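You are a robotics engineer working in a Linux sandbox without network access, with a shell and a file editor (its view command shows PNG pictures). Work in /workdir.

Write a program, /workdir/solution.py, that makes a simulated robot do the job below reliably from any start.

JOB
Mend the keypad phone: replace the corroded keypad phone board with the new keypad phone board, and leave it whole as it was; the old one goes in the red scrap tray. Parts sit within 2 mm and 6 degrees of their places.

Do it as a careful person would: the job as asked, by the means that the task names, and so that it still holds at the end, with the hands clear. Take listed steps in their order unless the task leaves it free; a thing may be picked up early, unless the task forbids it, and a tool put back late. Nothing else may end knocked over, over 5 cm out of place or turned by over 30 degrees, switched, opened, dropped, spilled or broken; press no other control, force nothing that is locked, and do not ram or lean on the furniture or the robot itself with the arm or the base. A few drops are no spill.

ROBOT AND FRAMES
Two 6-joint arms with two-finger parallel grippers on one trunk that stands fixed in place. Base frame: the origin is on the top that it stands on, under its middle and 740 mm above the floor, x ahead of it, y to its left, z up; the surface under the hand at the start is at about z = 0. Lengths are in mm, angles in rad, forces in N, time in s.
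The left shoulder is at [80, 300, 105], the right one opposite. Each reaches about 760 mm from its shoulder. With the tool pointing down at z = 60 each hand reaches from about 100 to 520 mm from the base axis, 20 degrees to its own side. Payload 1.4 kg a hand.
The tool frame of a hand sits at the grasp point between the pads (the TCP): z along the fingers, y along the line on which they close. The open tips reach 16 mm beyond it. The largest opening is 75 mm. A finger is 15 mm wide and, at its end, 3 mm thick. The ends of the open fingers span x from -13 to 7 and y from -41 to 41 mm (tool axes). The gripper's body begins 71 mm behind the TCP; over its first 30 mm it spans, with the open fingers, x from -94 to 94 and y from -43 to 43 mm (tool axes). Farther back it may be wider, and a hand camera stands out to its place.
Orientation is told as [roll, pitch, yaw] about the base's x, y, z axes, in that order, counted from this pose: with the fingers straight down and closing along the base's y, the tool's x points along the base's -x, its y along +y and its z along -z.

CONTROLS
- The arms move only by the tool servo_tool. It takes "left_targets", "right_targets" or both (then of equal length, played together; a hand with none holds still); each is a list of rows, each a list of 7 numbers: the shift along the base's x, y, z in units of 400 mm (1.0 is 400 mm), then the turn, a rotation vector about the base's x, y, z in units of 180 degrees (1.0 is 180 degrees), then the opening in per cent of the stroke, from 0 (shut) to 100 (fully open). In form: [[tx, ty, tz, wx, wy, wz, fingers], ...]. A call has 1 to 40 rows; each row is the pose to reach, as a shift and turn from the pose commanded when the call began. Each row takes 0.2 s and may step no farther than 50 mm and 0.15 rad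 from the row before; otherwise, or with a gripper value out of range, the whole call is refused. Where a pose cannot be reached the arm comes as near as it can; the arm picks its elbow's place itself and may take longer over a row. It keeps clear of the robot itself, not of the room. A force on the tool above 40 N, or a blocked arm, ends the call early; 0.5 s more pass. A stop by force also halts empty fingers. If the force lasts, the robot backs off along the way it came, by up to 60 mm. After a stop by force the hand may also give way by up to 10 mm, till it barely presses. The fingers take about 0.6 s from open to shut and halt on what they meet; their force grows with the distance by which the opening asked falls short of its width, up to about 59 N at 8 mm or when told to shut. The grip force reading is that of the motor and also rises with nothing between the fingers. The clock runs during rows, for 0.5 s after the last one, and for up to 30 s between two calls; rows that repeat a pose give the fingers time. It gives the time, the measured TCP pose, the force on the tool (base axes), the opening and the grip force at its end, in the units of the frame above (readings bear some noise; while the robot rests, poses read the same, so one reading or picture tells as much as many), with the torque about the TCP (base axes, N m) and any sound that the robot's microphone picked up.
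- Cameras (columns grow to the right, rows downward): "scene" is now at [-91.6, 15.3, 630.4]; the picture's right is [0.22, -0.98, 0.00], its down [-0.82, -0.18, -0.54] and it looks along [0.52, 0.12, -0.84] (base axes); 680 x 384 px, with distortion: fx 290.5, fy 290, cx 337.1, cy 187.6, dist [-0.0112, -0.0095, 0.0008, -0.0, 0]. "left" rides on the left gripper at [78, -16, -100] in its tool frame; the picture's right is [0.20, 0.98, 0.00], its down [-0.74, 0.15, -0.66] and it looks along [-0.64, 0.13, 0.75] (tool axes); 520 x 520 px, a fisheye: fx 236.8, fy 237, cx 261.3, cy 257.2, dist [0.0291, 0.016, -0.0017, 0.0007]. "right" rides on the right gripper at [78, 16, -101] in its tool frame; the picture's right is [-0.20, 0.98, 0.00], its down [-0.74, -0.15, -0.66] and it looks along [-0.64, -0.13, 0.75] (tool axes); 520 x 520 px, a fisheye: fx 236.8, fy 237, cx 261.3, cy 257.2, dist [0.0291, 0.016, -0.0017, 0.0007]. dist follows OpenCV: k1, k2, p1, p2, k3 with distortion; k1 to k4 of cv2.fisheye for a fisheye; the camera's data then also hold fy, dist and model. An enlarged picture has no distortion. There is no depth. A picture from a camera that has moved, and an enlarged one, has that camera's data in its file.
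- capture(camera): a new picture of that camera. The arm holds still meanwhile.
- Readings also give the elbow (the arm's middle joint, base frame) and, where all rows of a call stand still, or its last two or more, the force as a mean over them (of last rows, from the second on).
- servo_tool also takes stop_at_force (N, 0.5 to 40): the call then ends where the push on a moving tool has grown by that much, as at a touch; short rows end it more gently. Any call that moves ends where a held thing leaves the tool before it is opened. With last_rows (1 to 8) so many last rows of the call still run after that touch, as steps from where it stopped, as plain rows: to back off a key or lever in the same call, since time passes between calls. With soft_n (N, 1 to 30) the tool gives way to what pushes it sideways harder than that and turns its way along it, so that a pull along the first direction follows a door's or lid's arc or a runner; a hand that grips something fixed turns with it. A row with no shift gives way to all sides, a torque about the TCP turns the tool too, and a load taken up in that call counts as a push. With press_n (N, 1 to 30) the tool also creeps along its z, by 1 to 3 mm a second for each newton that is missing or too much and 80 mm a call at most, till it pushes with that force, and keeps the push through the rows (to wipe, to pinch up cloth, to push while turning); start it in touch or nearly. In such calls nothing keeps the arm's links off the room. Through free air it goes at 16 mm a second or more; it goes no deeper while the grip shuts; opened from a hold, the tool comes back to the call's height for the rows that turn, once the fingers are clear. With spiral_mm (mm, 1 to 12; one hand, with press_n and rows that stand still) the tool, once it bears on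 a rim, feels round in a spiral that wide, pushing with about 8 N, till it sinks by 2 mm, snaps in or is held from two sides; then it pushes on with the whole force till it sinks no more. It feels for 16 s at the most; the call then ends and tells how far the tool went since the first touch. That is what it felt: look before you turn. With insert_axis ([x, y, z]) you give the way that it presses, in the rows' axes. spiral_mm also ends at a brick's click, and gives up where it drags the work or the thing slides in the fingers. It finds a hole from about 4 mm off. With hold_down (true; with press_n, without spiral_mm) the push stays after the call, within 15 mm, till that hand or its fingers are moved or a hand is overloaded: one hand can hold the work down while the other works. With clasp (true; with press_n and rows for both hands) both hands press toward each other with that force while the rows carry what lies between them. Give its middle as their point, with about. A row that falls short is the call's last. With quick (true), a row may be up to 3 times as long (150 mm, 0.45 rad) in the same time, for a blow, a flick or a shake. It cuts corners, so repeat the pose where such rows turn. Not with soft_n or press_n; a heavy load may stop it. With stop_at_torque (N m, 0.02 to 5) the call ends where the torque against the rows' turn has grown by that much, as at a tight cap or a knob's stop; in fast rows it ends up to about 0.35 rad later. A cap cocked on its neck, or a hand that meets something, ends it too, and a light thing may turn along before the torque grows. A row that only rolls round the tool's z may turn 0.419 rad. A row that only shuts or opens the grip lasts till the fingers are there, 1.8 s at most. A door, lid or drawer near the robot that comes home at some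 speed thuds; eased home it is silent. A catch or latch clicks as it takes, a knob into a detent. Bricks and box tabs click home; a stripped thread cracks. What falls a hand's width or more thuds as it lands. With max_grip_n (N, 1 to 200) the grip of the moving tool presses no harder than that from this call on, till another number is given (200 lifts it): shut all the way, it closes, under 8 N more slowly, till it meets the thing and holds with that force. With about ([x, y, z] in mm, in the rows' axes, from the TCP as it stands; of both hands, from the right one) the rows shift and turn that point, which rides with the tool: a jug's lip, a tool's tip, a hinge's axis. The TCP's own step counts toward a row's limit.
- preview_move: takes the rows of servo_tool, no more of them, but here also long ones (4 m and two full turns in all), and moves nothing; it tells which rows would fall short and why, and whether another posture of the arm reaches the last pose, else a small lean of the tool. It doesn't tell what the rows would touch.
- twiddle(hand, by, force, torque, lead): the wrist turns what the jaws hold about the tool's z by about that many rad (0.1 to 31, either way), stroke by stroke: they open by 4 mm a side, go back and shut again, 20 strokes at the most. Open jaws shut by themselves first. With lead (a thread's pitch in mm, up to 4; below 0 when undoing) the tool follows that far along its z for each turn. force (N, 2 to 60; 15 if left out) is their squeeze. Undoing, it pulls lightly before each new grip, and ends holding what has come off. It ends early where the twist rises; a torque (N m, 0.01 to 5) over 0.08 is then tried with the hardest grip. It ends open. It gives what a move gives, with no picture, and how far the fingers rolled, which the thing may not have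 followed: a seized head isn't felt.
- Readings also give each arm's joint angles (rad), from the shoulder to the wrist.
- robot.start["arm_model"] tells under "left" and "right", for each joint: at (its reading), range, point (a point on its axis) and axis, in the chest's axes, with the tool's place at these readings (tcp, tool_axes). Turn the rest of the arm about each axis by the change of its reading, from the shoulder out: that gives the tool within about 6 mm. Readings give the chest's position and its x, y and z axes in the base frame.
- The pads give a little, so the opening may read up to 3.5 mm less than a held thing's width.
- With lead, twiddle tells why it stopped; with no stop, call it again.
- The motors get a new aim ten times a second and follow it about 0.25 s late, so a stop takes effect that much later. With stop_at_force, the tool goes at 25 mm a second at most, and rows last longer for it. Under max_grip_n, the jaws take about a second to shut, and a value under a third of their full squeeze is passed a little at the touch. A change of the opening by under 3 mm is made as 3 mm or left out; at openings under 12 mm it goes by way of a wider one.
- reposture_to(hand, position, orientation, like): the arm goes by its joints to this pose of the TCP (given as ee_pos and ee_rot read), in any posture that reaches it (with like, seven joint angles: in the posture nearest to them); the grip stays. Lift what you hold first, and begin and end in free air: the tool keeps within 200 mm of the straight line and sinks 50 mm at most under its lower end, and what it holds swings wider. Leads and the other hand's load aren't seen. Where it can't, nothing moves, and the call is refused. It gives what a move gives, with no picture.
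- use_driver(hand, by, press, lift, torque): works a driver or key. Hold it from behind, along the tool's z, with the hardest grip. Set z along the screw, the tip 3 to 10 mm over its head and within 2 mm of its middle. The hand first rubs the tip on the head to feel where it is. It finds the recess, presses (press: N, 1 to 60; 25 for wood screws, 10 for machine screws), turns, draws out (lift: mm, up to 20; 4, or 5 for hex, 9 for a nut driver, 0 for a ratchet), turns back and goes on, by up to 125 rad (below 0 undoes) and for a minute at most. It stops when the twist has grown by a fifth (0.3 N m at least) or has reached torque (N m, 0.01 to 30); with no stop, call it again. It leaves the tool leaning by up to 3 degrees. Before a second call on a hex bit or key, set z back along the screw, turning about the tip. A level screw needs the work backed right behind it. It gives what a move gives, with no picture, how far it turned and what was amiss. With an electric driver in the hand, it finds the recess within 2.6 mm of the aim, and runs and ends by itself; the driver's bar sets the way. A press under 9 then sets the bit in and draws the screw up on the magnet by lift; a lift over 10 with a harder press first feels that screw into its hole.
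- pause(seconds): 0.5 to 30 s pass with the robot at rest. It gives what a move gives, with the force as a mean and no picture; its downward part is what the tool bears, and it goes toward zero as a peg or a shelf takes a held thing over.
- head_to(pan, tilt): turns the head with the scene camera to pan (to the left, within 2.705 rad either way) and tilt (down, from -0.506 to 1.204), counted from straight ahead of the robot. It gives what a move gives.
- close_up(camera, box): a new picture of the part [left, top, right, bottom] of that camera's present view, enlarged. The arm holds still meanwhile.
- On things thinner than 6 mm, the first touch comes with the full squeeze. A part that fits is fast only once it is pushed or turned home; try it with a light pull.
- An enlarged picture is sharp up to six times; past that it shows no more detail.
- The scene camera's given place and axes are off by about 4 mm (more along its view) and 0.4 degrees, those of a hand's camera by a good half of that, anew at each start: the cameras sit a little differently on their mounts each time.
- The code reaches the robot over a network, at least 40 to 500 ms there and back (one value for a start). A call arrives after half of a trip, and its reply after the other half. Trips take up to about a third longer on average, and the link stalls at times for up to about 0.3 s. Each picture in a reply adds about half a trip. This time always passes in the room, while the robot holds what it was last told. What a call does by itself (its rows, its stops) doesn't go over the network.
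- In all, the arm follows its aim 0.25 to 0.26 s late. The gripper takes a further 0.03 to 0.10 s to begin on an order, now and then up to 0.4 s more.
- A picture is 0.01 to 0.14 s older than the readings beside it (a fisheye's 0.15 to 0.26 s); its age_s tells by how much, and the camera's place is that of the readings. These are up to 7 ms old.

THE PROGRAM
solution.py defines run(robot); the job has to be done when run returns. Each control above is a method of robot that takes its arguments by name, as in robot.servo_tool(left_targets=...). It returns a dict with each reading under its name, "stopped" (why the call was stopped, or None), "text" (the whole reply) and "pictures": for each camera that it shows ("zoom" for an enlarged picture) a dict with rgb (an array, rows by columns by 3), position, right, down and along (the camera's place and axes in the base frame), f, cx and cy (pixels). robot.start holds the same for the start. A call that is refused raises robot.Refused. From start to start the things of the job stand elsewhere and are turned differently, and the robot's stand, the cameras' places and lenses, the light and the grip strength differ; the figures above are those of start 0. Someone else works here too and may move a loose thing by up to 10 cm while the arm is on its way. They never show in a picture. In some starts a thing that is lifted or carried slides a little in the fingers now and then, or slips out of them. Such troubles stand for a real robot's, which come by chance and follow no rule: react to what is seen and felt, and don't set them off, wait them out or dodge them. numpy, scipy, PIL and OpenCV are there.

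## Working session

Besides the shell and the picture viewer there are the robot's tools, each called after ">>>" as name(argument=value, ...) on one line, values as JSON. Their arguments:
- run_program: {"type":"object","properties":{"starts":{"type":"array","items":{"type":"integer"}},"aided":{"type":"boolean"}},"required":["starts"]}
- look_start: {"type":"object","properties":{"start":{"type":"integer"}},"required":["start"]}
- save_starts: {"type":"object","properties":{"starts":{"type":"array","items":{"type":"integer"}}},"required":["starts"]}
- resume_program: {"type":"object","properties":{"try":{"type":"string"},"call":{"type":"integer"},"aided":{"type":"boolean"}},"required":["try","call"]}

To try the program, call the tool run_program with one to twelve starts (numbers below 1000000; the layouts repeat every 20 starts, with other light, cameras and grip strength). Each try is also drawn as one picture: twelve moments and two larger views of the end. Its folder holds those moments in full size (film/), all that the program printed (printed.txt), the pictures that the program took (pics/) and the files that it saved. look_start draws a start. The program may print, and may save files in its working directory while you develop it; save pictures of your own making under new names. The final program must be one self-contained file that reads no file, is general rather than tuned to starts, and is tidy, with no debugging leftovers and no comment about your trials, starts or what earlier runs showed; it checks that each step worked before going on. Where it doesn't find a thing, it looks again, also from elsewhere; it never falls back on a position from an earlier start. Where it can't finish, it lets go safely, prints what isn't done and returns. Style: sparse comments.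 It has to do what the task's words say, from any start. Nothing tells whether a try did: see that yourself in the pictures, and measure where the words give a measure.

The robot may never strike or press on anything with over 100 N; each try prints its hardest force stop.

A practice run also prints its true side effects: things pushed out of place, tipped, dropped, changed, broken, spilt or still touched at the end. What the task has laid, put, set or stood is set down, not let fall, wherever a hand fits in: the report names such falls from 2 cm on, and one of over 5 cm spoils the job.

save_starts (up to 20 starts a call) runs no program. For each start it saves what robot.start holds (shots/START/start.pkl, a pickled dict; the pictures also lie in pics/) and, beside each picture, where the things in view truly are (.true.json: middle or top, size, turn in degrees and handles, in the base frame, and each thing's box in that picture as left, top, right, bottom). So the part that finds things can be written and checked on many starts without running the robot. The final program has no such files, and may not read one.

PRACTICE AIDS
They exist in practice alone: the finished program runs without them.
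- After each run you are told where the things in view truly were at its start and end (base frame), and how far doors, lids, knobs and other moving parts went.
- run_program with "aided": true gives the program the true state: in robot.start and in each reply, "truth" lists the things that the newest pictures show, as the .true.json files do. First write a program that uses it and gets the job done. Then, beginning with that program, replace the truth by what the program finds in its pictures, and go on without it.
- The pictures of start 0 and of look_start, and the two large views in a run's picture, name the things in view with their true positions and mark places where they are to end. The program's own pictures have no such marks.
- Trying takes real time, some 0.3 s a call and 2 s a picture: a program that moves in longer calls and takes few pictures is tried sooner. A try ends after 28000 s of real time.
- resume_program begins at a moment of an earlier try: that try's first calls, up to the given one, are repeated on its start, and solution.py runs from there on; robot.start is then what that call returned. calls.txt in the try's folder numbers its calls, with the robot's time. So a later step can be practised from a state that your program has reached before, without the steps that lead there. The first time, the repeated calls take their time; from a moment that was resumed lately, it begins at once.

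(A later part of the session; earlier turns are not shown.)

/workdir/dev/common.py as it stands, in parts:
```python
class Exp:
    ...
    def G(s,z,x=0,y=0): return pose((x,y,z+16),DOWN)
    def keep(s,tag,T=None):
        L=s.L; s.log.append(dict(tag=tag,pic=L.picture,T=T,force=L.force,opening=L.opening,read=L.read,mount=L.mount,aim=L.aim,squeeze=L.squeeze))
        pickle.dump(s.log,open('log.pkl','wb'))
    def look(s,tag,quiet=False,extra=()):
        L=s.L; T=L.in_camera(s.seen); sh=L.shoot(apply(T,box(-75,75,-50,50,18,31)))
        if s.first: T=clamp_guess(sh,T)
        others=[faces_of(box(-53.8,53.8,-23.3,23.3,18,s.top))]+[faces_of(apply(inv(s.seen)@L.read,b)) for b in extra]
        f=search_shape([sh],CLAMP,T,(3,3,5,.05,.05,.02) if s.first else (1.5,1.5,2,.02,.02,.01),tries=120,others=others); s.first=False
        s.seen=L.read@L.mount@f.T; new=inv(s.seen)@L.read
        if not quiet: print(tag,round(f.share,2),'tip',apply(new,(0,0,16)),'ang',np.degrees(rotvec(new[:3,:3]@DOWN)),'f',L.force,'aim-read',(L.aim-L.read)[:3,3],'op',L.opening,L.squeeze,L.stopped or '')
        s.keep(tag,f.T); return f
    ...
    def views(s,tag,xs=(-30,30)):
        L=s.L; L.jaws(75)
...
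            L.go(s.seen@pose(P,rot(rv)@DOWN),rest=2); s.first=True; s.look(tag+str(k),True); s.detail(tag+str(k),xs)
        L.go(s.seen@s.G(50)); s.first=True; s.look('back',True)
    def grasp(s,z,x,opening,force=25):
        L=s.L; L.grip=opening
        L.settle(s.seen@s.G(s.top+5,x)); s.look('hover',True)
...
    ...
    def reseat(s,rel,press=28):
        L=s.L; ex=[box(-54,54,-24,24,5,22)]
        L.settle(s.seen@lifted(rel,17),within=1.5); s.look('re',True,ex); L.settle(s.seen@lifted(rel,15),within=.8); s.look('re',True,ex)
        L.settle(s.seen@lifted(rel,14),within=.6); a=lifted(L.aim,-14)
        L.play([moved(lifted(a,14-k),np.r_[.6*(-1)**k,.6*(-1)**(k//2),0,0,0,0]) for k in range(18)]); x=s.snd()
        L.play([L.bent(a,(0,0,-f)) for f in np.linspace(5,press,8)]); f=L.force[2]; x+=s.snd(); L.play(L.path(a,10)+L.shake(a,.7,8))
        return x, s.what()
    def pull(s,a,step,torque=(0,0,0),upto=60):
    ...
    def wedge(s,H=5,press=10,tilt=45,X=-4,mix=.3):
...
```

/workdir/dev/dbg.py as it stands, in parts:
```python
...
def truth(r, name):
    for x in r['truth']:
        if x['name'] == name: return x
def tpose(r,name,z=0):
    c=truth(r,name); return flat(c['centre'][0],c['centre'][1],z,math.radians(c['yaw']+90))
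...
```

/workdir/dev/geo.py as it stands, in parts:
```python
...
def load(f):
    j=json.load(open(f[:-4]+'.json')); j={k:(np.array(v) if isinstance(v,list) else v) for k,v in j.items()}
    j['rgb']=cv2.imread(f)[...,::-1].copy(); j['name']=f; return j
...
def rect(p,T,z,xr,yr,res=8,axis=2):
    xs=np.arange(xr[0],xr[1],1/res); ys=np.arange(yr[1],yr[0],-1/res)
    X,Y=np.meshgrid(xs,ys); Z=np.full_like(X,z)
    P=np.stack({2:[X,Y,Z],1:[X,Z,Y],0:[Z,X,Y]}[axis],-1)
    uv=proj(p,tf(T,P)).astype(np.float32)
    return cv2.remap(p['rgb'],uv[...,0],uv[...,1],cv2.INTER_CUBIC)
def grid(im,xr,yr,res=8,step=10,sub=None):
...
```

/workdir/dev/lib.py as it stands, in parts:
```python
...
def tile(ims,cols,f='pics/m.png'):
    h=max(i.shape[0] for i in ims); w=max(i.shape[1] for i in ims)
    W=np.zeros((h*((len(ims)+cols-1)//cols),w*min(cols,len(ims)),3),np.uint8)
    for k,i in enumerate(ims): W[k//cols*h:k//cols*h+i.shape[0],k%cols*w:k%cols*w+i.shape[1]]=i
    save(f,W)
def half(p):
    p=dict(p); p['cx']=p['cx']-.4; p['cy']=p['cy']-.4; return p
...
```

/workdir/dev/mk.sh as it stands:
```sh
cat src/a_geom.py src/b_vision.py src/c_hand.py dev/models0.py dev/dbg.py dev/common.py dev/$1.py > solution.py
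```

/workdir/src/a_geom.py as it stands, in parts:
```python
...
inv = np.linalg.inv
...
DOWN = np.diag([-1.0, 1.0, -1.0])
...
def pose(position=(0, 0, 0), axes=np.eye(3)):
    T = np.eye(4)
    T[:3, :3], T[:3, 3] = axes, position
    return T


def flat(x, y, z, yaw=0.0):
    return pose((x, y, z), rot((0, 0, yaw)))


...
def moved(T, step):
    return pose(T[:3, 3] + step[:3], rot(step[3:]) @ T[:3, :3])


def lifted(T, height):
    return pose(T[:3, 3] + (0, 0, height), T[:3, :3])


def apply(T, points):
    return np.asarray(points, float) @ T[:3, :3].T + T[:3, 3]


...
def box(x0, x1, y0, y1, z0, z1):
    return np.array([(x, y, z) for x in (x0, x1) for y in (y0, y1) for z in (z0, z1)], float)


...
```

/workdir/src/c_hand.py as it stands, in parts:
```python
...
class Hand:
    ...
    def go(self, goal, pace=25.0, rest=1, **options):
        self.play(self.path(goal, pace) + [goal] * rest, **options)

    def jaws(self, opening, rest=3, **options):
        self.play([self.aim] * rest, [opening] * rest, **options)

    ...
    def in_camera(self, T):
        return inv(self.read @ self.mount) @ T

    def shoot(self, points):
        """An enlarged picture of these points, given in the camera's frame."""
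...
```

```bash
cd /workdir; cat dev/models0.py dev/dbg.py dev/common.py dev/e8.py; cat dev/lib.py dev/show.py
```

```text
def clamp_shape():
    edges = rectangle(-75, 75, -50, 50, 17.83, 8) + rectangle(-71.53, -66.52, -30.03, 30.03, 18)
    solids = [box(-74, 74, -49, 49, 4, 17.9)]
    profile = [(7.03, 18), (7.03, 31), (2.47, 31), (0, 28), (0, 18)]
    for mirror in ((1, 1, 1), (1, -1, 1), (-1, 1, 1), (-1, -1, 1)):
        end = np.array([[(54.33 + d, y, z) for d, z in profile] for y in (10.78, 30.84)]) * mirror
        side = np.array([[(x, 23.8 + d, z) for d, z in profile] for x in (41.3, 54.36)]) * mirror
        for a, b in (end, side):
            edges += [(a[i], b[i]) for i in range(3)] + [(a[i - 1], a[i]) for i in range(4)]
            edges.append((b[1], b[2]))
            solids.append(np.r_[a, b])
        edges += [(end[1, 0], end[1, 1]), (end[1, 0], end[1, 4])]
    return Shape(edges, solids)
CLAMP = clamp_shape()
def orange(rgb):
    r, g, b = rgb[..., 0], rgb[..., 1], rgb[..., 2]
    return np.clip((np.minimum(r - g, 2.5 * (g - b)) / (r + 15) - 0.1) * 6, 0, 1)
def clamp_guess(shot, T, stack=33):
    tone = cv2.resize(orange(shot.rgb), None, fx=.5, fy=.5, interpolation=cv2.INTER_AREA)
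    best = (-1,)
    pad=70
    tone=cv2.copyMakeBorder(tone,pad,pad,pad,pad,cv2.BORDER_CONSTANT)
    for dz in (-8,0,8):
      for yaw in (-.08,-.04,0,.04,.08):
        U = T @ flat(0,0,dz,yaw)
        m = np.zeros(np.array(tone.shape)-2*pad, np.float32)
        for s in CLAMP.solids[1:]:
            cv2.fillConvexPoly(m, cv2.convexHull((shot.project(apply(U, s))*8).astype(np.int32)), 1, shift=4)
        cv2.fillConvexPoly(m, cv2.convexHull((shot.project(apply(U, box(-54,54,-23.5,23.5,stack-1,stack)))*8).astype(np.int32)), 0, shift=4)
        c = cv2.matchTemplate(tone, m, cv2.TM_CCORR)/math.sqrt(m.sum())
        _, v, _, at = cv2.minMaxLoc(c)
        if v > best[0]: best = (v, U, (np.array(at)-pad)*2.)
    _, U, d = best
    c = apply(U,(0,0,25)); uv = shot.project(c)+d; ray=np.r_[(uv-shot.centre)/shot.f,1]
    return pose(ray*c[2]-c) @ U


np.set_printoptions(precision=2, suppress=True, linewidth=180)
import pickle
def truth(r, name):
    for x in r['truth']:
        if x['name'] == name: return x
def tpose(r,name,z=0):
    c=truth(r,name); return flat(c['centre'][0],c['centre'][1],z,math.radians(c['yaw']+90))
def deg(g): return np.r_[g[:3],np.degrees(g[3:])]
class Exp:
    def __init__(s, robot):
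        s.robot=robot; s.L=L=Hand(robot,'left'); s.log=[]
        f=L.calibrate()
        s.seen=tpose(robot.start,'phone clamp'); s.top=32.9; s.first=True
    def G(s,z,x=0,y=0): return pose((x,y,z+16),DOWN)
    def keep(s,tag,T=None):
        L=s.L; s.log.append(dict(tag=tag,pic=L.picture,T=T,force=L.force,opening=L.opening,read=L.read,mount=L.mount,aim=L.aim,squeeze=L.squeeze))
        pickle.dump(s.log,open('log.pkl','wb'))
    def look(s,tag,quiet=False,extra=()):
        L=s.L; T=L.in_camera(s.seen); sh=L.shoot(apply(T,box(-75,75,-50,50,18,31)))
        if s.first: T=clamp_guess(sh,T)
        others=[faces_of(box(-53.8,53.8,-23.3,23.3,18,s.top))]+[faces_of(apply(inv(s.seen)@L.read,b)) for b in extra]
        f=search_shape([sh],CLAMP,T,(3,3,5,.05,.05,.02) if s.first else (1.5,1.5,2,.02,.02,.01),tries=120,others=others); s.first=False
        s.seen=L.read@L.mount@f.T; new=inv(s.seen)@L.read
        if not quiet: print(tag,round(f.share,2),'tip',apply(new,(0,0,16)),'ang',np.degrees(rotvec(new[:3,:3]@DOWN)),'f',L.force,'aim-read',(L.aim-L.read)[:3,3],'op',L.opening,L.squeeze,L.stopped or '')
        s.keep(tag,f.T); return f
    def detail(s,tag,xs=(-30,30),T=None,r=32,z=27):
        L=s.L; T=L.in_camera(s.seen if T is None else T)
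        for x in xs:
            L.shoot(apply(T,box(x-r,x+r,-27,27,z-3,z+3))); s.keep(tag+'_d',T)
    def views(s,tag,xs=(-30,30)):
        L=s.L; L.jaws(75)
        for k,(P,rv) in enumerate([((0,0,70),(0,0,0)),((-10,0,60),(0,.45,0)),((10,20,70),(0,0,.9)),((10,-20,70),(0,0,-.9))]):
            L.go(s.seen@pose(P,rot(rv)@DOWN),rest=2); s.first=True; s.look(tag+str(k),True); s.detail(tag+str(k),xs)
        L.go(s.seen@s.G(50)); s.first=True; s.look('back',True)
    def grasp(s,z,x,opening,force=25):
        L=s.L; L.grip=opening
        L.settle(s.seen@s.G(s.top+5,x)); s.look('hover',True)
        L.settle(s.seen@s.G(s.top+3,x)); s.look('hover',True)
        L.settle(s.seen@s.G(z,x)); s.look('down',True)
        L.jaws(0,rest=8,max_grip_n=force); s.look('shut',True)
    def lift(s,hs=(4,10,20),extra=()):
        L=s.L; a=L.aim.copy(); z=L.read[2,3]; o=[]
        for h in range(4,80,3):
            L.go(lifted(a,h),pace=2,rest=2); o.append((h,round(float(L.read[2,3]-z),1),round(float(L.force[2]),1)))
            if L.read[2,3]-z>7: break
        print(o[-3:]); s.look('lifted',True,extra=extra)
    def aside(s,x,y,opening,tag):
        L=s.L; err=s.seen@inv(tpose(s.robot.start,'phone clamp'))
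        L.go(lifted(L.aim,20)); A=err@flat(x,y,0,0)
        L.go(A@s.G(60)); L.shoot(apply(inv(L.mount),box(-75,60,-30,30,10,16))); s.keep(tag+'_held')
        L.go(A@s.G(20)); L.go(A@s.G(-12),pace=3,stop_at_force=5); print('set',apply(inv(A)@L.read,(0,0,16)),L.force,L.stopped)
        L.shoot(apply(inv(L.mount),box(-75,60,-30,30,10,16))); s.keep(tag+'_set')
        L.jaws(opening); L.go(lifted(L.aim,30),pace=8); L.jaws(75)
        L.shoot(apply(inv(L.mount),box(-75,60,-30,30,40,46))); s.keep(tag+'_lying')
    def hold(s,press=22):
        R=s.R=Hand(s.robot,'right'); f=R.calibrate()
        C=tpose(s.robot.start,'phone clamp')
        def P(C,z):
            p=apply(C,(0,-39,z)); az=math.atan2(p[1]+300,p[0]-60)-math.pi/2
            A=C[:3,:3]@rot((0,0,.5*wrap(az-yaw_of(C))))@rot((math.radians(50),0,0))@DOWN
            return pose(p-A[:,2]*16,A)
        R.go(lifted(R.aim,20)); R.go(P(C,90))
        for k,z in enumerate((45,26,None)):
            T=R.in_camera(C); sh=R.shoot(apply(T,box(-75,75,-50,50,18,31)))
            if k==0: T=clamp_guess(sh,T)
            f=search_shape([sh],CLAMP,T,(3,3,5,.05,.05,.02),tries=120,others=[faces_of(box(-53.8,53.8,-23.3,23.3,18,s.top))])
            C=R.read@R.mount@f.T; pass
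            s.log.append(dict(tag='R',pic=R.picture,T=f.T))
            if z: R.grip=0 if k else 75; R.settle(P(C,z),within=1.5)
        a=R.aim.copy(); R.go(lifted(a,-11),pace=3,rest=2); b=R.aim.copy(); r0=R.read
        R.play([R.bent(b,(0,0,-f)) for f in np.linspace(1,press,10)]); print('hold',R.force,deg(gap(R.aim,R.read)).round(),(R.stopped or '')[:20]); s.Ra=a
    def unhold(s):
        R=s.R; R.go(lifted(s.Ra,10),pace=6); R.go(lifted(s.Ra,80)); R.go(pose((300,-400,150),DOWN))
    def what(s):
        r=s.robot.close_up(camera='left',box=[150,60,370,280]); t={x['name'][:8]:x['centre'][2] for x in r['truth'] if 'centre' in x}
        return ' '.join(f"{k[-3:]}{t.get(k,0):.0f}" for k in ('phone cl','blue fro','black mi','blue bat'))
    def snd(s):
        r=s.L.reply; return [ (k,r[k]) for k in r if 'sound' in k or 'heard' in k or 'micro' in k]
    def reseat(s,rel,press=28):
        L=s.L; ex=[box(-54,54,-24,24,5,22)]
        L.settle(s.seen@lifted(rel,17),within=1.5); s.look('re',True,ex); L.settle(s.seen@lifted(rel,15),within=.8); s.look('re',True,ex)
        L.settle(s.seen@lifted(rel,14),within=.6); a=lifted(L.aim,-14)
        L.play([moved(lifted(a,14-k),np.r_[.6*(-1)**k,.6*(-1)**(k//2),0,0,0,0]) for k in range(18)]); x=s.snd()
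        L.play([L.bent(a,(0,0,-f)) for f in np.linspace(5,press,8)]); f=L.force[2]; x+=s.snd(); L.play(L.path(a,10)+L.shake(a,.7,8))
        return x, s.what()
    def pull(s,a,step,torque=(0,0,0),upto=60):
        L=s.L; z=L.read[2,3]; last=0
        T,J=L.kinematics(L.joints); tq=s.seen[:3,:3]@np.array(torque,float)
        b=moved(a,gap(L.kinematics(L.joints+np.insert(J[3:].T@tq/STIFFNESS,2,0))[0],T))
        L.go(b,pace=5); h=0
        while h<upto:
            h+=step if h>=12 else 6
            L.go(lifted(b,h),pace=50,rest=1)
            if L.read[2,3]-z>7: break
            last=L.force[2]
        return h,round(float(last),1),L.moment.round(2).tolist(),s.what()
    def rlook(s,first=False):
        R=s.R; T=R.in_camera(s.C); sh=R.shoot(apply(T,box(-75,75,-50,50,18,31)))
        if first: T=clamp_guess(sh,T)
        f=search_shape([sh],CLAMP,T,(3,3,5,.05,.05,.02),tries=120,others=[faces_of(box(-53.8,53.8,-23.3,23.3,18,s.top))])
        s.C=R.read@R.mount@f.T; s.log.append(dict(tag='R',pic=R.picture,T=f.T))
        return apply(inv(s.C)@R.read,(0,0,16))
    def wedge(s,H=5,press=10,tilt=45,X=-4,mix=.3):
        R=s.R=Hand(s.robot,'right'); f=R.calibrate(); s.C=tpose(s.robot.start,'phone clamp')
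        def P(y,z):
            C=s.C; p=apply(C,(X,y,z)); az=math.atan2(p[1]+300,p[0]-60)-math.pi/2
            A=C[:3,:3]@rot((0,0,mix*wrap(az-yaw_of(C))))@rot((math.radians(tilt),0,0))@DOWN
            return pose(p-A[:,2]*16,A)
        R.go(lifted(R.aim,20)); R.go(P(-50,90)); s.rlook(True)
        R.settle(P(-42,45),within=2); s.rlook(); R.grip=0
        R.settle(P(-35,26),within=1); s.rlook()
        R.settle(P(-32,21),within=1); p0=s.rlook(); s.Ra=R.aim.copy()
        a=moved(R.aim,gap(P(-26,19),R.read)); ey=s.C[:3,1]; ez=s.C[:3,2]
        b=R.bent(R.aim,-2*ez); c=R.bent(a,H*ey-2*ez); d=R.bent(a,H*ey-press*ez)
        R.go(b,pace=4); p1=s.rlook(); R.go(c,pace=4); p2=s.rlook(); R.go(d,pace=8,rest=0); p3=s.rlook()
        print('wedge',p0,p1,p2,p3,s.C[:3,:3].T@R.force,(R.stopped or '')[:20])
        R.shoot(apply(R.in_camera(s.C),box(-15,15,-35,-15,18,33))); s.log.append(dict(tag='Rd',pic=R.picture,T=R.in_camera(s.C)))
def run(robot):
    E=Exp(robot); L=E.L
    E.wedge()
    L.go(E.seen@E.G(70)); E.look('first',True)
    E.grasp(24,18,53,55); rel=inv(E.seen)@L.read; o=[]
    for k in range(4):
        p=E.pull(L.aim.copy(),3); r=E.reseat(rel); o.append((p[1],'F' if 'fro22' in p[3] else 'S',r[1][-11:]))
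    print(o,E.rlook())
import sys,glob,pickle,json; sys.path.insert(0,'dev')
from geo import load,camT,rect,grid,save,back,proj,tf
for _f in ('src/a_geom.py','src/b_vision.py','dev/models0.py'): exec(open(_f).read())
def overlay(p,T,shape,others=(),scale=1,col=(0,255,0),im=None):
    s=Shot(p); P=shape.points[~hidden(shape.points,inv(T)[:3,3],shape.faces+list(others))]
    if im is None: im=cv2.resize(p['rgb'],None,fx=scale,fy=scale,interpolation=cv2.INTER_CUBIC)
    for u,v in (s.project(apply(T,P))+0.5)*scale-0.5:
        if 0<=u<im.shape[1]-1 and 0<=v<im.shape[0]-1: cv2.circle(im,(int(round(u)),int(round(v))),0 if scale<1.5 else 1,col,-1)
    return im
def tile(ims,cols,f='pics/m.png'):
    h=max(i.shape[0] for i in ims); w=max(i.shape[1] for i in ims)
    W=np.zeros((h*((len(ims)+cols-1)//cols),w*min(cols,len(ims)),3),np.uint8)
    for k,i in enumerate(ims): W[k//cols*h:k//cols*h+i.shape[0],k%cols*w:k%cols*w+i.shape[1]]=i
    save(f,W)
def half(p):
    p=dict(p); p['cx']=p['cx']-.4; p['cy']=p['cy']-.4; return p
np.set_printoptions(precision=2, suppress=True, linewidth=180)
exec(open('dev/lib.py').read())
log=pickle.load(open(sys.argv[1]+'/log.pkl','rb'))
cols=int(sys.argv[2]); sc=float(sys.argv[3]); sel=sys.argv[4:]
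if not sel: print([(k,e['tag']) for k,e in enumerate(log)]); sys.exit()
ims=[]
for k,e in enumerate(log):
    if str(k) in sel or any(e['tag']==s or (s.endswith('*') and e['tag'].startswith(s[:-1])) for s in sel):
        im=cv2.resize(e['pic']['rgb'],None,fx=sc,fy=sc,interpolation=cv2.INTER_AREA if sc<1 else cv2.INTER_CUBIC); cv2.putText(im,f"{k} {e['tag']}",(4,14),0,.5,(255,255,0),1); ims.append(im)
tile(ims,cols)
```

```bash
cd /workdir; cat dev/e9.py; cat dev/geo.py; python3 dev/show.py runs/018_start7 3 1; python3 dev/show.py runs/018_start15 3 1; cat runs/018_start7/printed.txt; cat shots/0/pics/*scene*.true.json
```

```text
def run(robot):
    out=[]
    for side,sg in (('left',1),('right',-1)):
        H=Hand(robot,side); H.grip=0
        for R,p in ((DOWN,(300,sg*400,0)),(rot((0,0,.5*sg))@rot((-sg*.5,-.3,0))@DOWN,(400,sg*330,0))):
            if side=='right': p=(p[0],p[1]+70,0)
            else: p=(p[0],p[1]+20,0)
            G=pose(p,R); H.go(lifted(G,70)); H.go(lifted(G,10),pace=3,stop_at_force=4); a=H.aim.copy()
            for d in ((0,0,-8),(0,0,-16),(0,0,-24),(0,0,-32),(6,0,-32),(-6,0,-32),(0,6,-32),(0,-6,-32),(0,0,-32),(0,0,-24),(0,0,-16),(0,0,-8)):
                H.go(moved(a,np.r_[d,0,0,0]),pace=4,rest=3); out.append((side,H.aim,H.read,H.jacobian(),H.force,H.moment,H.joints))
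            H.go(lifted(G,70))
    pickle.dump(out,open('log.pkl','wb'))
import json, glob, math
import numpy as np, cv2
from scipy.spatial.transform import Rotation as Rot
from scipy.optimize import least_squares
from scipy.ndimage import map_coordinates
np.set_printoptions(precision=2, suppress=True, linewidth=180)
def rv(v): return Rot.from_rotvec(v).as_matrix()
def logr(R): return Rot.from_matrix(R).as_rotvec()
def load(f):
    j=json.load(open(f[:-4]+'.json')); j={k:(np.array(v) if isinstance(v,list) else v) for k,v in j.items()}
    j['rgb']=cv2.imread(f)[...,::-1].copy(); j['name']=f; return j
def camT(p):
    T=np.eye(4); M=np.c_[p['right'],p['down'],p['along']]; u,_,vt=np.linalg.svd(M); T[:3,:3]=u@vt; T[:3,3]=p['position']; return T
def poseT(x,y,z,yaw):
    T=np.eye(4); T[:3,:3]=rv([0,0,yaw]); T[:3,3]=x,y,z; return T
def se3(x):
    T=np.eye(4); T[:3,:3]=rv(x[3:6]); T[:3,3]=x[:3]; return T
def tf(T,P): return P@T[:3,:3].T+T[:3,3]
def proj(p,Q):
    return np.stack([p['f']*Q[...,0]/Q[...,2]+p['cx'],p['f']*Q[...,1]/Q[...,2]+p['cy']],-1)
def back(p,T,uv,z=None,axis=2):
    # T: object->camera
    Ti=np.linalg.inv(T); uv=np.atleast_2d(np.array(uv,float))
    d=np.c_[(uv[:,0]-p['cx'])/p['f'],(uv[:,1]-p['cy'])/p['f'],np.ones(len(uv))]@Ti[:3,:3].T
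    o=Ti[:3,3]; return o+d*((z-o[axis])/d[:,axis])[:,None]
def rect(p,T,z,xr,yr,res=8,axis=2):
    xs=np.arange(xr[0],xr[1],1/res); ys=np.arange(yr[1],yr[0],-1/res)
    X,Y=np.meshgrid(xs,ys); Z=np.full_like(X,z)
    P=np.stack({2:[X,Y,Z],1:[X,Z,Y],0:[Z,X,Y]}[axis],-1)
    uv=proj(p,tf(T,P)).astype(np.float32)
    return cv2.remap(p['rgb'],uv[...,0],uv[...,1],cv2.INTER_CUBIC)
def grid(im,xr,yr,res=8,step=10,sub=None):
    im=im.copy()
    for x in np.arange(math.ceil(xr[0]/step)*step,xr[1],step):
        u=int(round((x-xr[0])*res)); cv2.line(im,(u,0),(u,12),(255,255,0),1); cv2.line(im,(u,im.shape[0]-12),(u,im.shape[0]),(255,255,0),1); cv2.putText(im,f'{x:g}',(u+2,24),0,0.4,(255,255,0),1)
        for y in np.arange(math.ceil(yr[0]/step)*step,yr[1],step):
            v=int(round((yr[1]-y)*res)); cv2.circle(im,(u,v),1,(255,0,255),-1)
    for y in np.arange(math.ceil(yr[0]/step)*step,yr[1],step):
        v=int(round((yr[1]-y)*res)); cv2.line(im,(0,v),(12,v),(255,255,0),1); cv2.putText(im,f'{y:g}',(14,v+4),0,0.4,(255,255,0),1)
    return im
def save(f,im): cv2.imwrite(f,np.ascontiguousarray(im[...,::-1]))
[(0, 'R'), (1, 'R'), (2, 'R'), (3, 'R'), (4, 'R'), (5, 'R'), (6, 'R'), (7, 'Rd'), (8, 'first'), (9, 'hover'), (10, 'hover'), (11, 'down'), (12, 'shut'), (13, 're'), (14, 're'), (15, 're'), (16, 're'), (17, 're'), (18, 're'), (19, 're'), (20, 're')]
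[(0, 'R'), (1, 'R'), (2, 'R'), (3, 'R'), (4, 'R'), (5, 'R'), (6, 'R'), (7, 'Rd'), (8, 'first'), (9, 'hover'), (10, 'hover'), (11, 'down'), (12, 'shut'), (13, 're'), (14, 're'), (15, 're'), (16, 're'), (17, 're'), (18, 're'), (19, 're'), (20, 're')]
wedge [ -3.96 -32.28  20.41] [ -3.82 -33.58  18.96] [ -1.74 -23.43  19.04] [ -1.65 -23.49  18.92] [ 0.02 -1.23  6.72] 
[(-14.8, 'S', ' mi26 bat31'), (-16.0, 'S', ' mi26 bat31'), (-15.6, 'S', ' mi26 bat31'), (-15.3, 'F', ' mi26 bat31')] [  0.74 -23.75  19.14]
{"time_s": 0.0, "things": [{"name": "phone clamp", "centre": [302.0, 92.0, 18.0], "size": [100.0, 150.0, 27.0], "yaw": -109.0, "tilt": 0, "foot_top_z": [4.0, 31.0], "box": [309, 157, 371, 217]}, {"name": "new keypad phone board", "centre": [332.0, 281.0, 15.0], "size": [43.0, 100.0, 4.0], "yaw": -89.0, "tilt": 0, "foot_top_z": [13.0, 17.0], "box": [259, 147, 287, 179]}, {"name": "blue front shell", "centre": [302.0, 92.0, 22.0], "size": [47.0, 108.0, 7.0], "yaw": -109.0, "tilt": 0, "foot_top_z": [18.0, 25.0]}, {"name": "black middle frame", "centre": [302.0, 92.0, 26.0], "size": [47.0, 108.0, 7.0], "yaw": -109.0, "tilt": 0, "foot_top_z": [22.0, 30.0], "box": [321, 171, 359, 202]}, {"name": "blue battery cover", "centre": [302.0, 92.0, 31.0], "size": [47.0, 108.0, 4.0], "yaw": -109.0, "tilt": 0, "foot_top_z": [30.0, 33.0], "box": [321, 162, 359, 201]}, {"name": "red scrap tray inside", "top": [338.0, -159.0, 8.0], "size": [80.0, 130.0], "yaw": -89.0}, {"name": "red scrap tray", "centre": [338.0, -159.0, 14.0], "size": [90.0, 140.0, 20.0], "yaw": -89.0, "tilt": 0, "foot_top_z": [4.0, 24.0], "box": [421, 165, 461, 219]}, {"name": "water damage lesson board", "centre": [354.0, 111.0, 7.0], "size": [900.0, 330.0, 13.0], "yaw": -89.0, "tilt": 0, "foot_top_z": [0.0, 13.0], "box":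 [152, 108, 520, 262]}, {"name": "leaflet", "centre": [640.0, 186.0, 133.0], "size": [420.0, 193.0, 265.0], "yaw": -89.0, "tilt": 0, "foot_top_z": [0.0, 265.0], "box": [259, -9, 420, 127]}]}
```

View /workdir/start0/pics/000_scene.png

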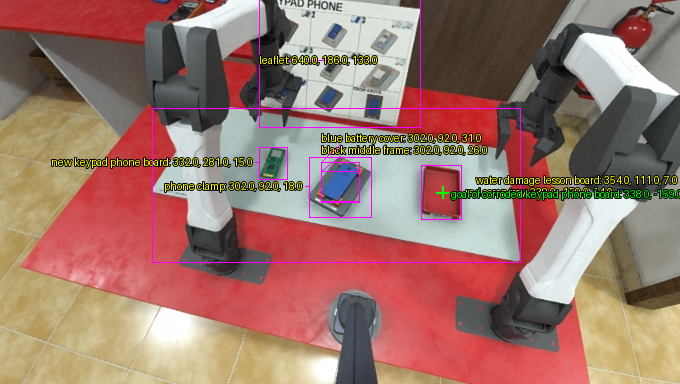

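```bash
cd /workdir; ls pics | head -80; cat > dev/w1.py <<'E'
exec(open('dev/lib.py').read())
ims=[]
for s in (15,1,4,7):
    log=pickle.load(open(f'runs/018_start{s}/log.pkl','rb'))
    for k in (6,7):
        ims.append(log[k]['pic']['rgb'])
tile(ims,4)
E
python3 dev/w1.py; python3 -c "
import cv2; print(cv2.imread('/workdir/pics/m.png').shape)"
```

```text
all_a.png
all_b.png
m.png
m2.png
z.png
(1040, 2080, 3)
```

View /workdir/pics/m.png

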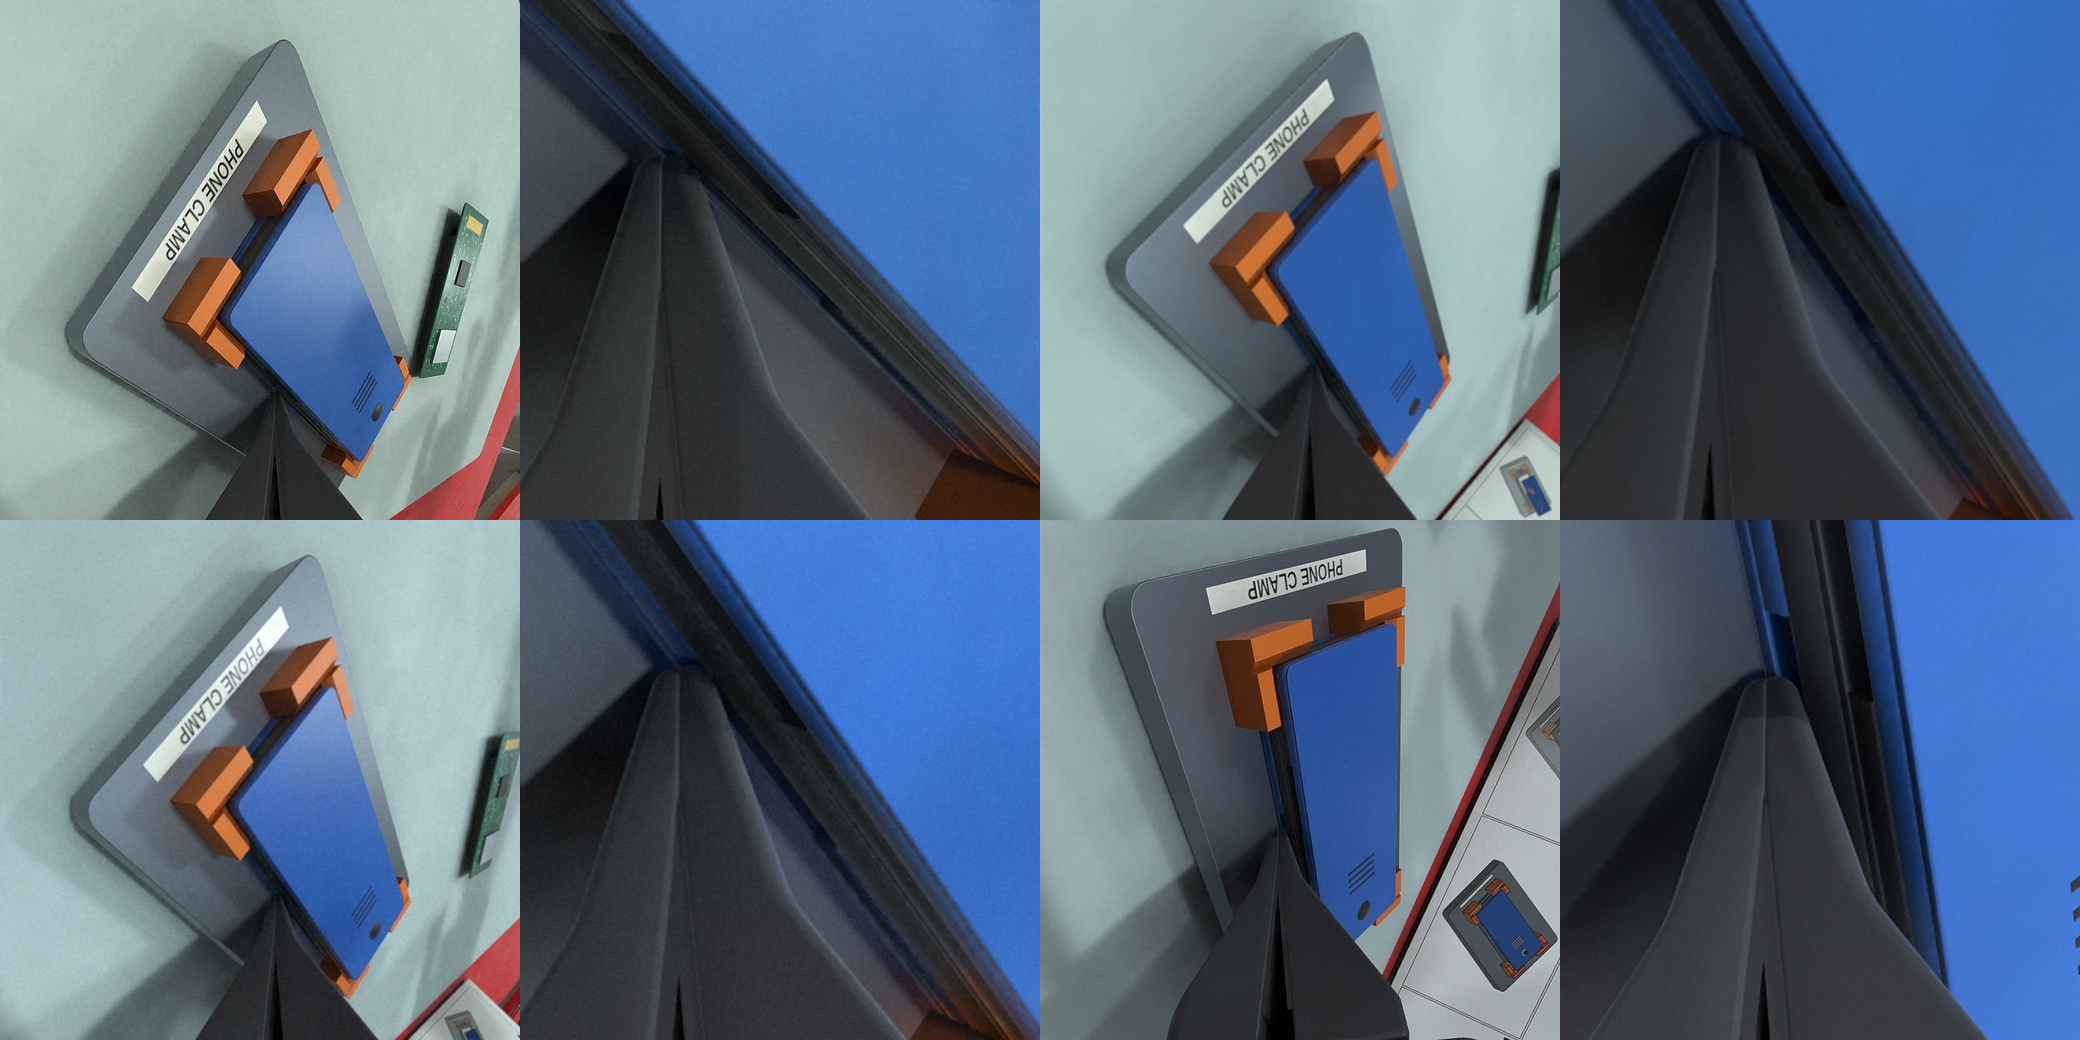

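```bash
cd /workdir; cat > dev/e10.py <<'E'
def run(robot):
    E=Exp(robot); L=E.L
    for k in range(4):
        E.wedge(H=6)
        if k==0:
            L.go(E.seen@E.G(70)); E.look('first',True)
            E.grasp(24,18,53,55); rel=inv(E.seen)@L.read
        p=E.pull(L.aim.copy(),3); print(p)
        R=E.R; R.go(moved(E.Ra,np.r_[E.C[:3,:3]@(0,-12,8),0,0,0]),pace=6); R.go(lifted(R.aim,60)); R.go(pose((300,-400,150),DOWN)); R.jaws(75)
        if 'fro22' in p[3]: break
        print(E.reseat(rel))
    nb=truth(robot.start,'new keypad phone board')['centre']
    err=E.seen@inv(tpose(robot.start,'phone clamp'))
    L.go(E.seen@lifted(rel,35)); E.top=25; E.look('up',True,[box(-72,36,-24,24,14,26)])
    L.shoot(apply(inv(L.mount),box(-45,80,-30,30,5,16))); E.keep('unit_held')
    A=err@flat(310,nb[1]+110,0,0)
    L.go(A@E.G(55,18)); L.go(A@E.G(20,18)); L.go(A@E.G(0,18),pace=3,rest=3); print('set',apply(inv(A)@L.read,(0,0,16)),L.force,L.stopped)
    L.shoot(apply(inv(L.mount),box(-45,80,-30,30,5,16))); E.keep('unit_set')
    L.jaws(58); L.go(lifted(L.aim,30),pace=8); L.jaws(75)
    L.shoot(apply(L.in_camera(A),box(-60,60,-30,30,4,16))); E.keep('unit_lying',L.in_camera(A))
    L.go(E.seen@E.G(70)); E.first=True; E.look('open')
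    E.views('old')
E
sh dev/mk.sh e10
```

```text
(no output)
```

>>> run_program(starts=[15], aided=true)

```text
start 15: the program ran to its end; ended at 130 s after 78 calls; force stops 0; side effects: none; picture: runs/019_start15/film.png
truly, at the start (base frame, mm): phone clamp middle [363.0, 74.0, 18.0], turned -37.0 degrees; new keypad phone board middle [334.0, 214.0, 15.0], turned -91.0 degrees; blue front shell middle [363.0, 74.0, 22.0], turned -37.0 degrees; black middle frame middle [363.0, 74.0, 26.0], turned -37.0 degrees; blue battery cover middle [363.0, 74.0, 31.0], turned -37.0 degrees; red scrap tray inside top [326.0, -226.0, 8.0], turned -91.0 degrees; red scrap tray middle [326.0, -226.0, 14.0], turned -91.0 degrees; water damage lesson board middle [351.0, 44.0, 7.0], turned -91.0 degrees; leaflet middle [635.0, 50.0, 133.0], turned -90.0 degrees
truly, at the end (base frame, mm): phone clamp middle [363.0, 74.0, 18.0], turned -37.0 degrees; new keypad phone board middle [334.0, 215.0, 15.0], turned -91.0 degrees; blue front shell middle [363.0, 74.0, 22.0], turned -37.0 degrees; black middle frame middle [316.0, 323.0, 8.0], turned -90.0 degrees; blue battery cover middle [316.0, 323.0, 13.0], turned -90.0 degrees; corroded keypad phone board middle [362.0, 74.0, 24.0], turned -38.0 degrees; red scrap tray inside top [326.0, -225.0, 8.0], turned -91.0 degrees; water damage lesson board middle [351.0, 44.0, 7.0], turned -91.0 degrees; red scrap tray middle [326.0, -225.0, 14.0], turned -91.0 degrees; leaflet middle [635.0, 50.0, 133.0], turned -90.0 degrees
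wedge [ -4.32 -32.42  21.83] [ -4.5  -34.07  19.27] [ -6.87 -25.59  19.27] [ -6.88 -25.66  19.3 ] [ 2.32 -7.07  9.43] 
(18, -0.7, [0.0, 0.02, 0.02], ' cl17 fro22  mi39 bat44')
set [20.18  0.76 10.1 ] [1.3  0.23 8.42] None
open 0.96 tip [ 1.34  1.77 72.58] ang [-0.08  0.05  0.09] f [-0.9  0.4  0.5] aim-read [ 0.79 -0.46 -1.72] op 74.5 0.0
```

```bash
cd /workdir; tail -5 runs/019_start15/calls.txt | cut -c1-200; python3 dev/show.py runs/019_start15 4 1 'unit*' 'open' 'old*'
```

```text
74 126.2 s close_up
75 126.9 s close_up
76 127.2 s close_up
77 130.1 s servo_tool
78 130.2 s close_up
```

View /workdir/pics/m.png

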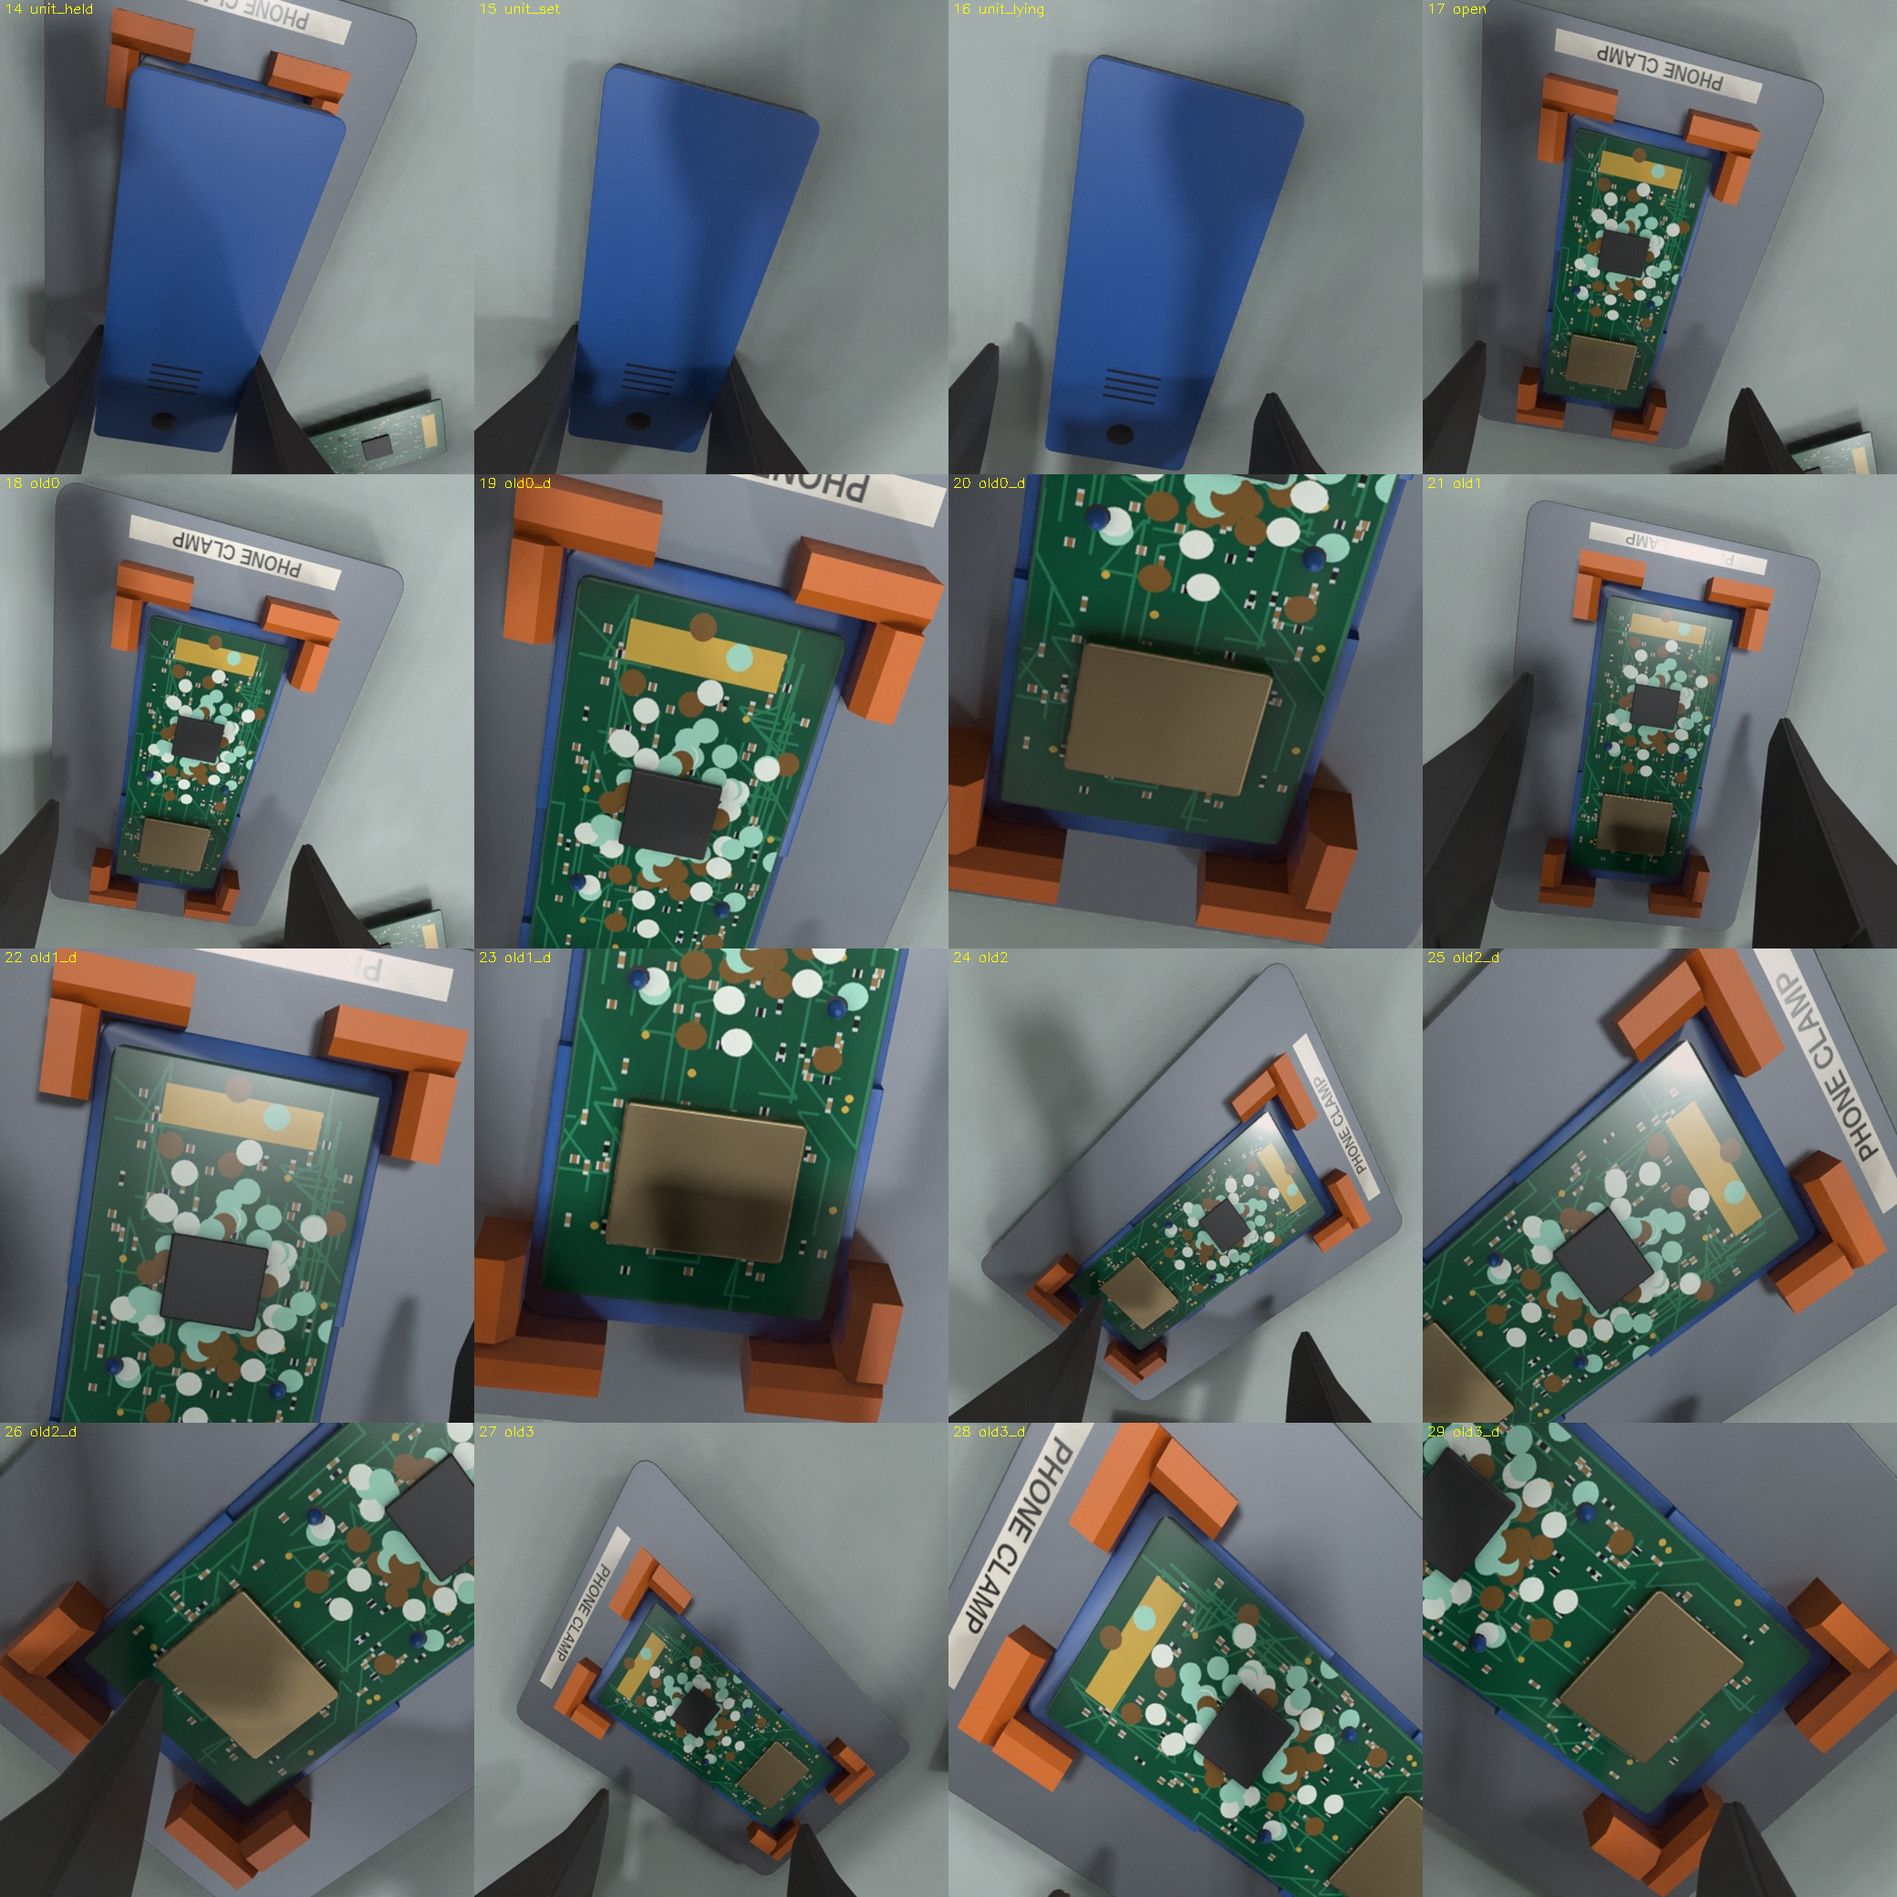

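```bash
cd /workdir; cat > dev/w2.py <<'E'
exec(open('dev/lib.py').read())
log=pickle.load(open('runs/019_start15/log.pkl','rb'))
ims=[]
for k in (18,21,24,27):
    e=log[k]; ims.append(grid(rect(half(e['pic']),e['T'],23.3,(-58,58),(-27,27),7),(-58,58),(-27,27),7))
tile(ims,2)
E
python3 dev/w2.py
```

```text
(no output)
```

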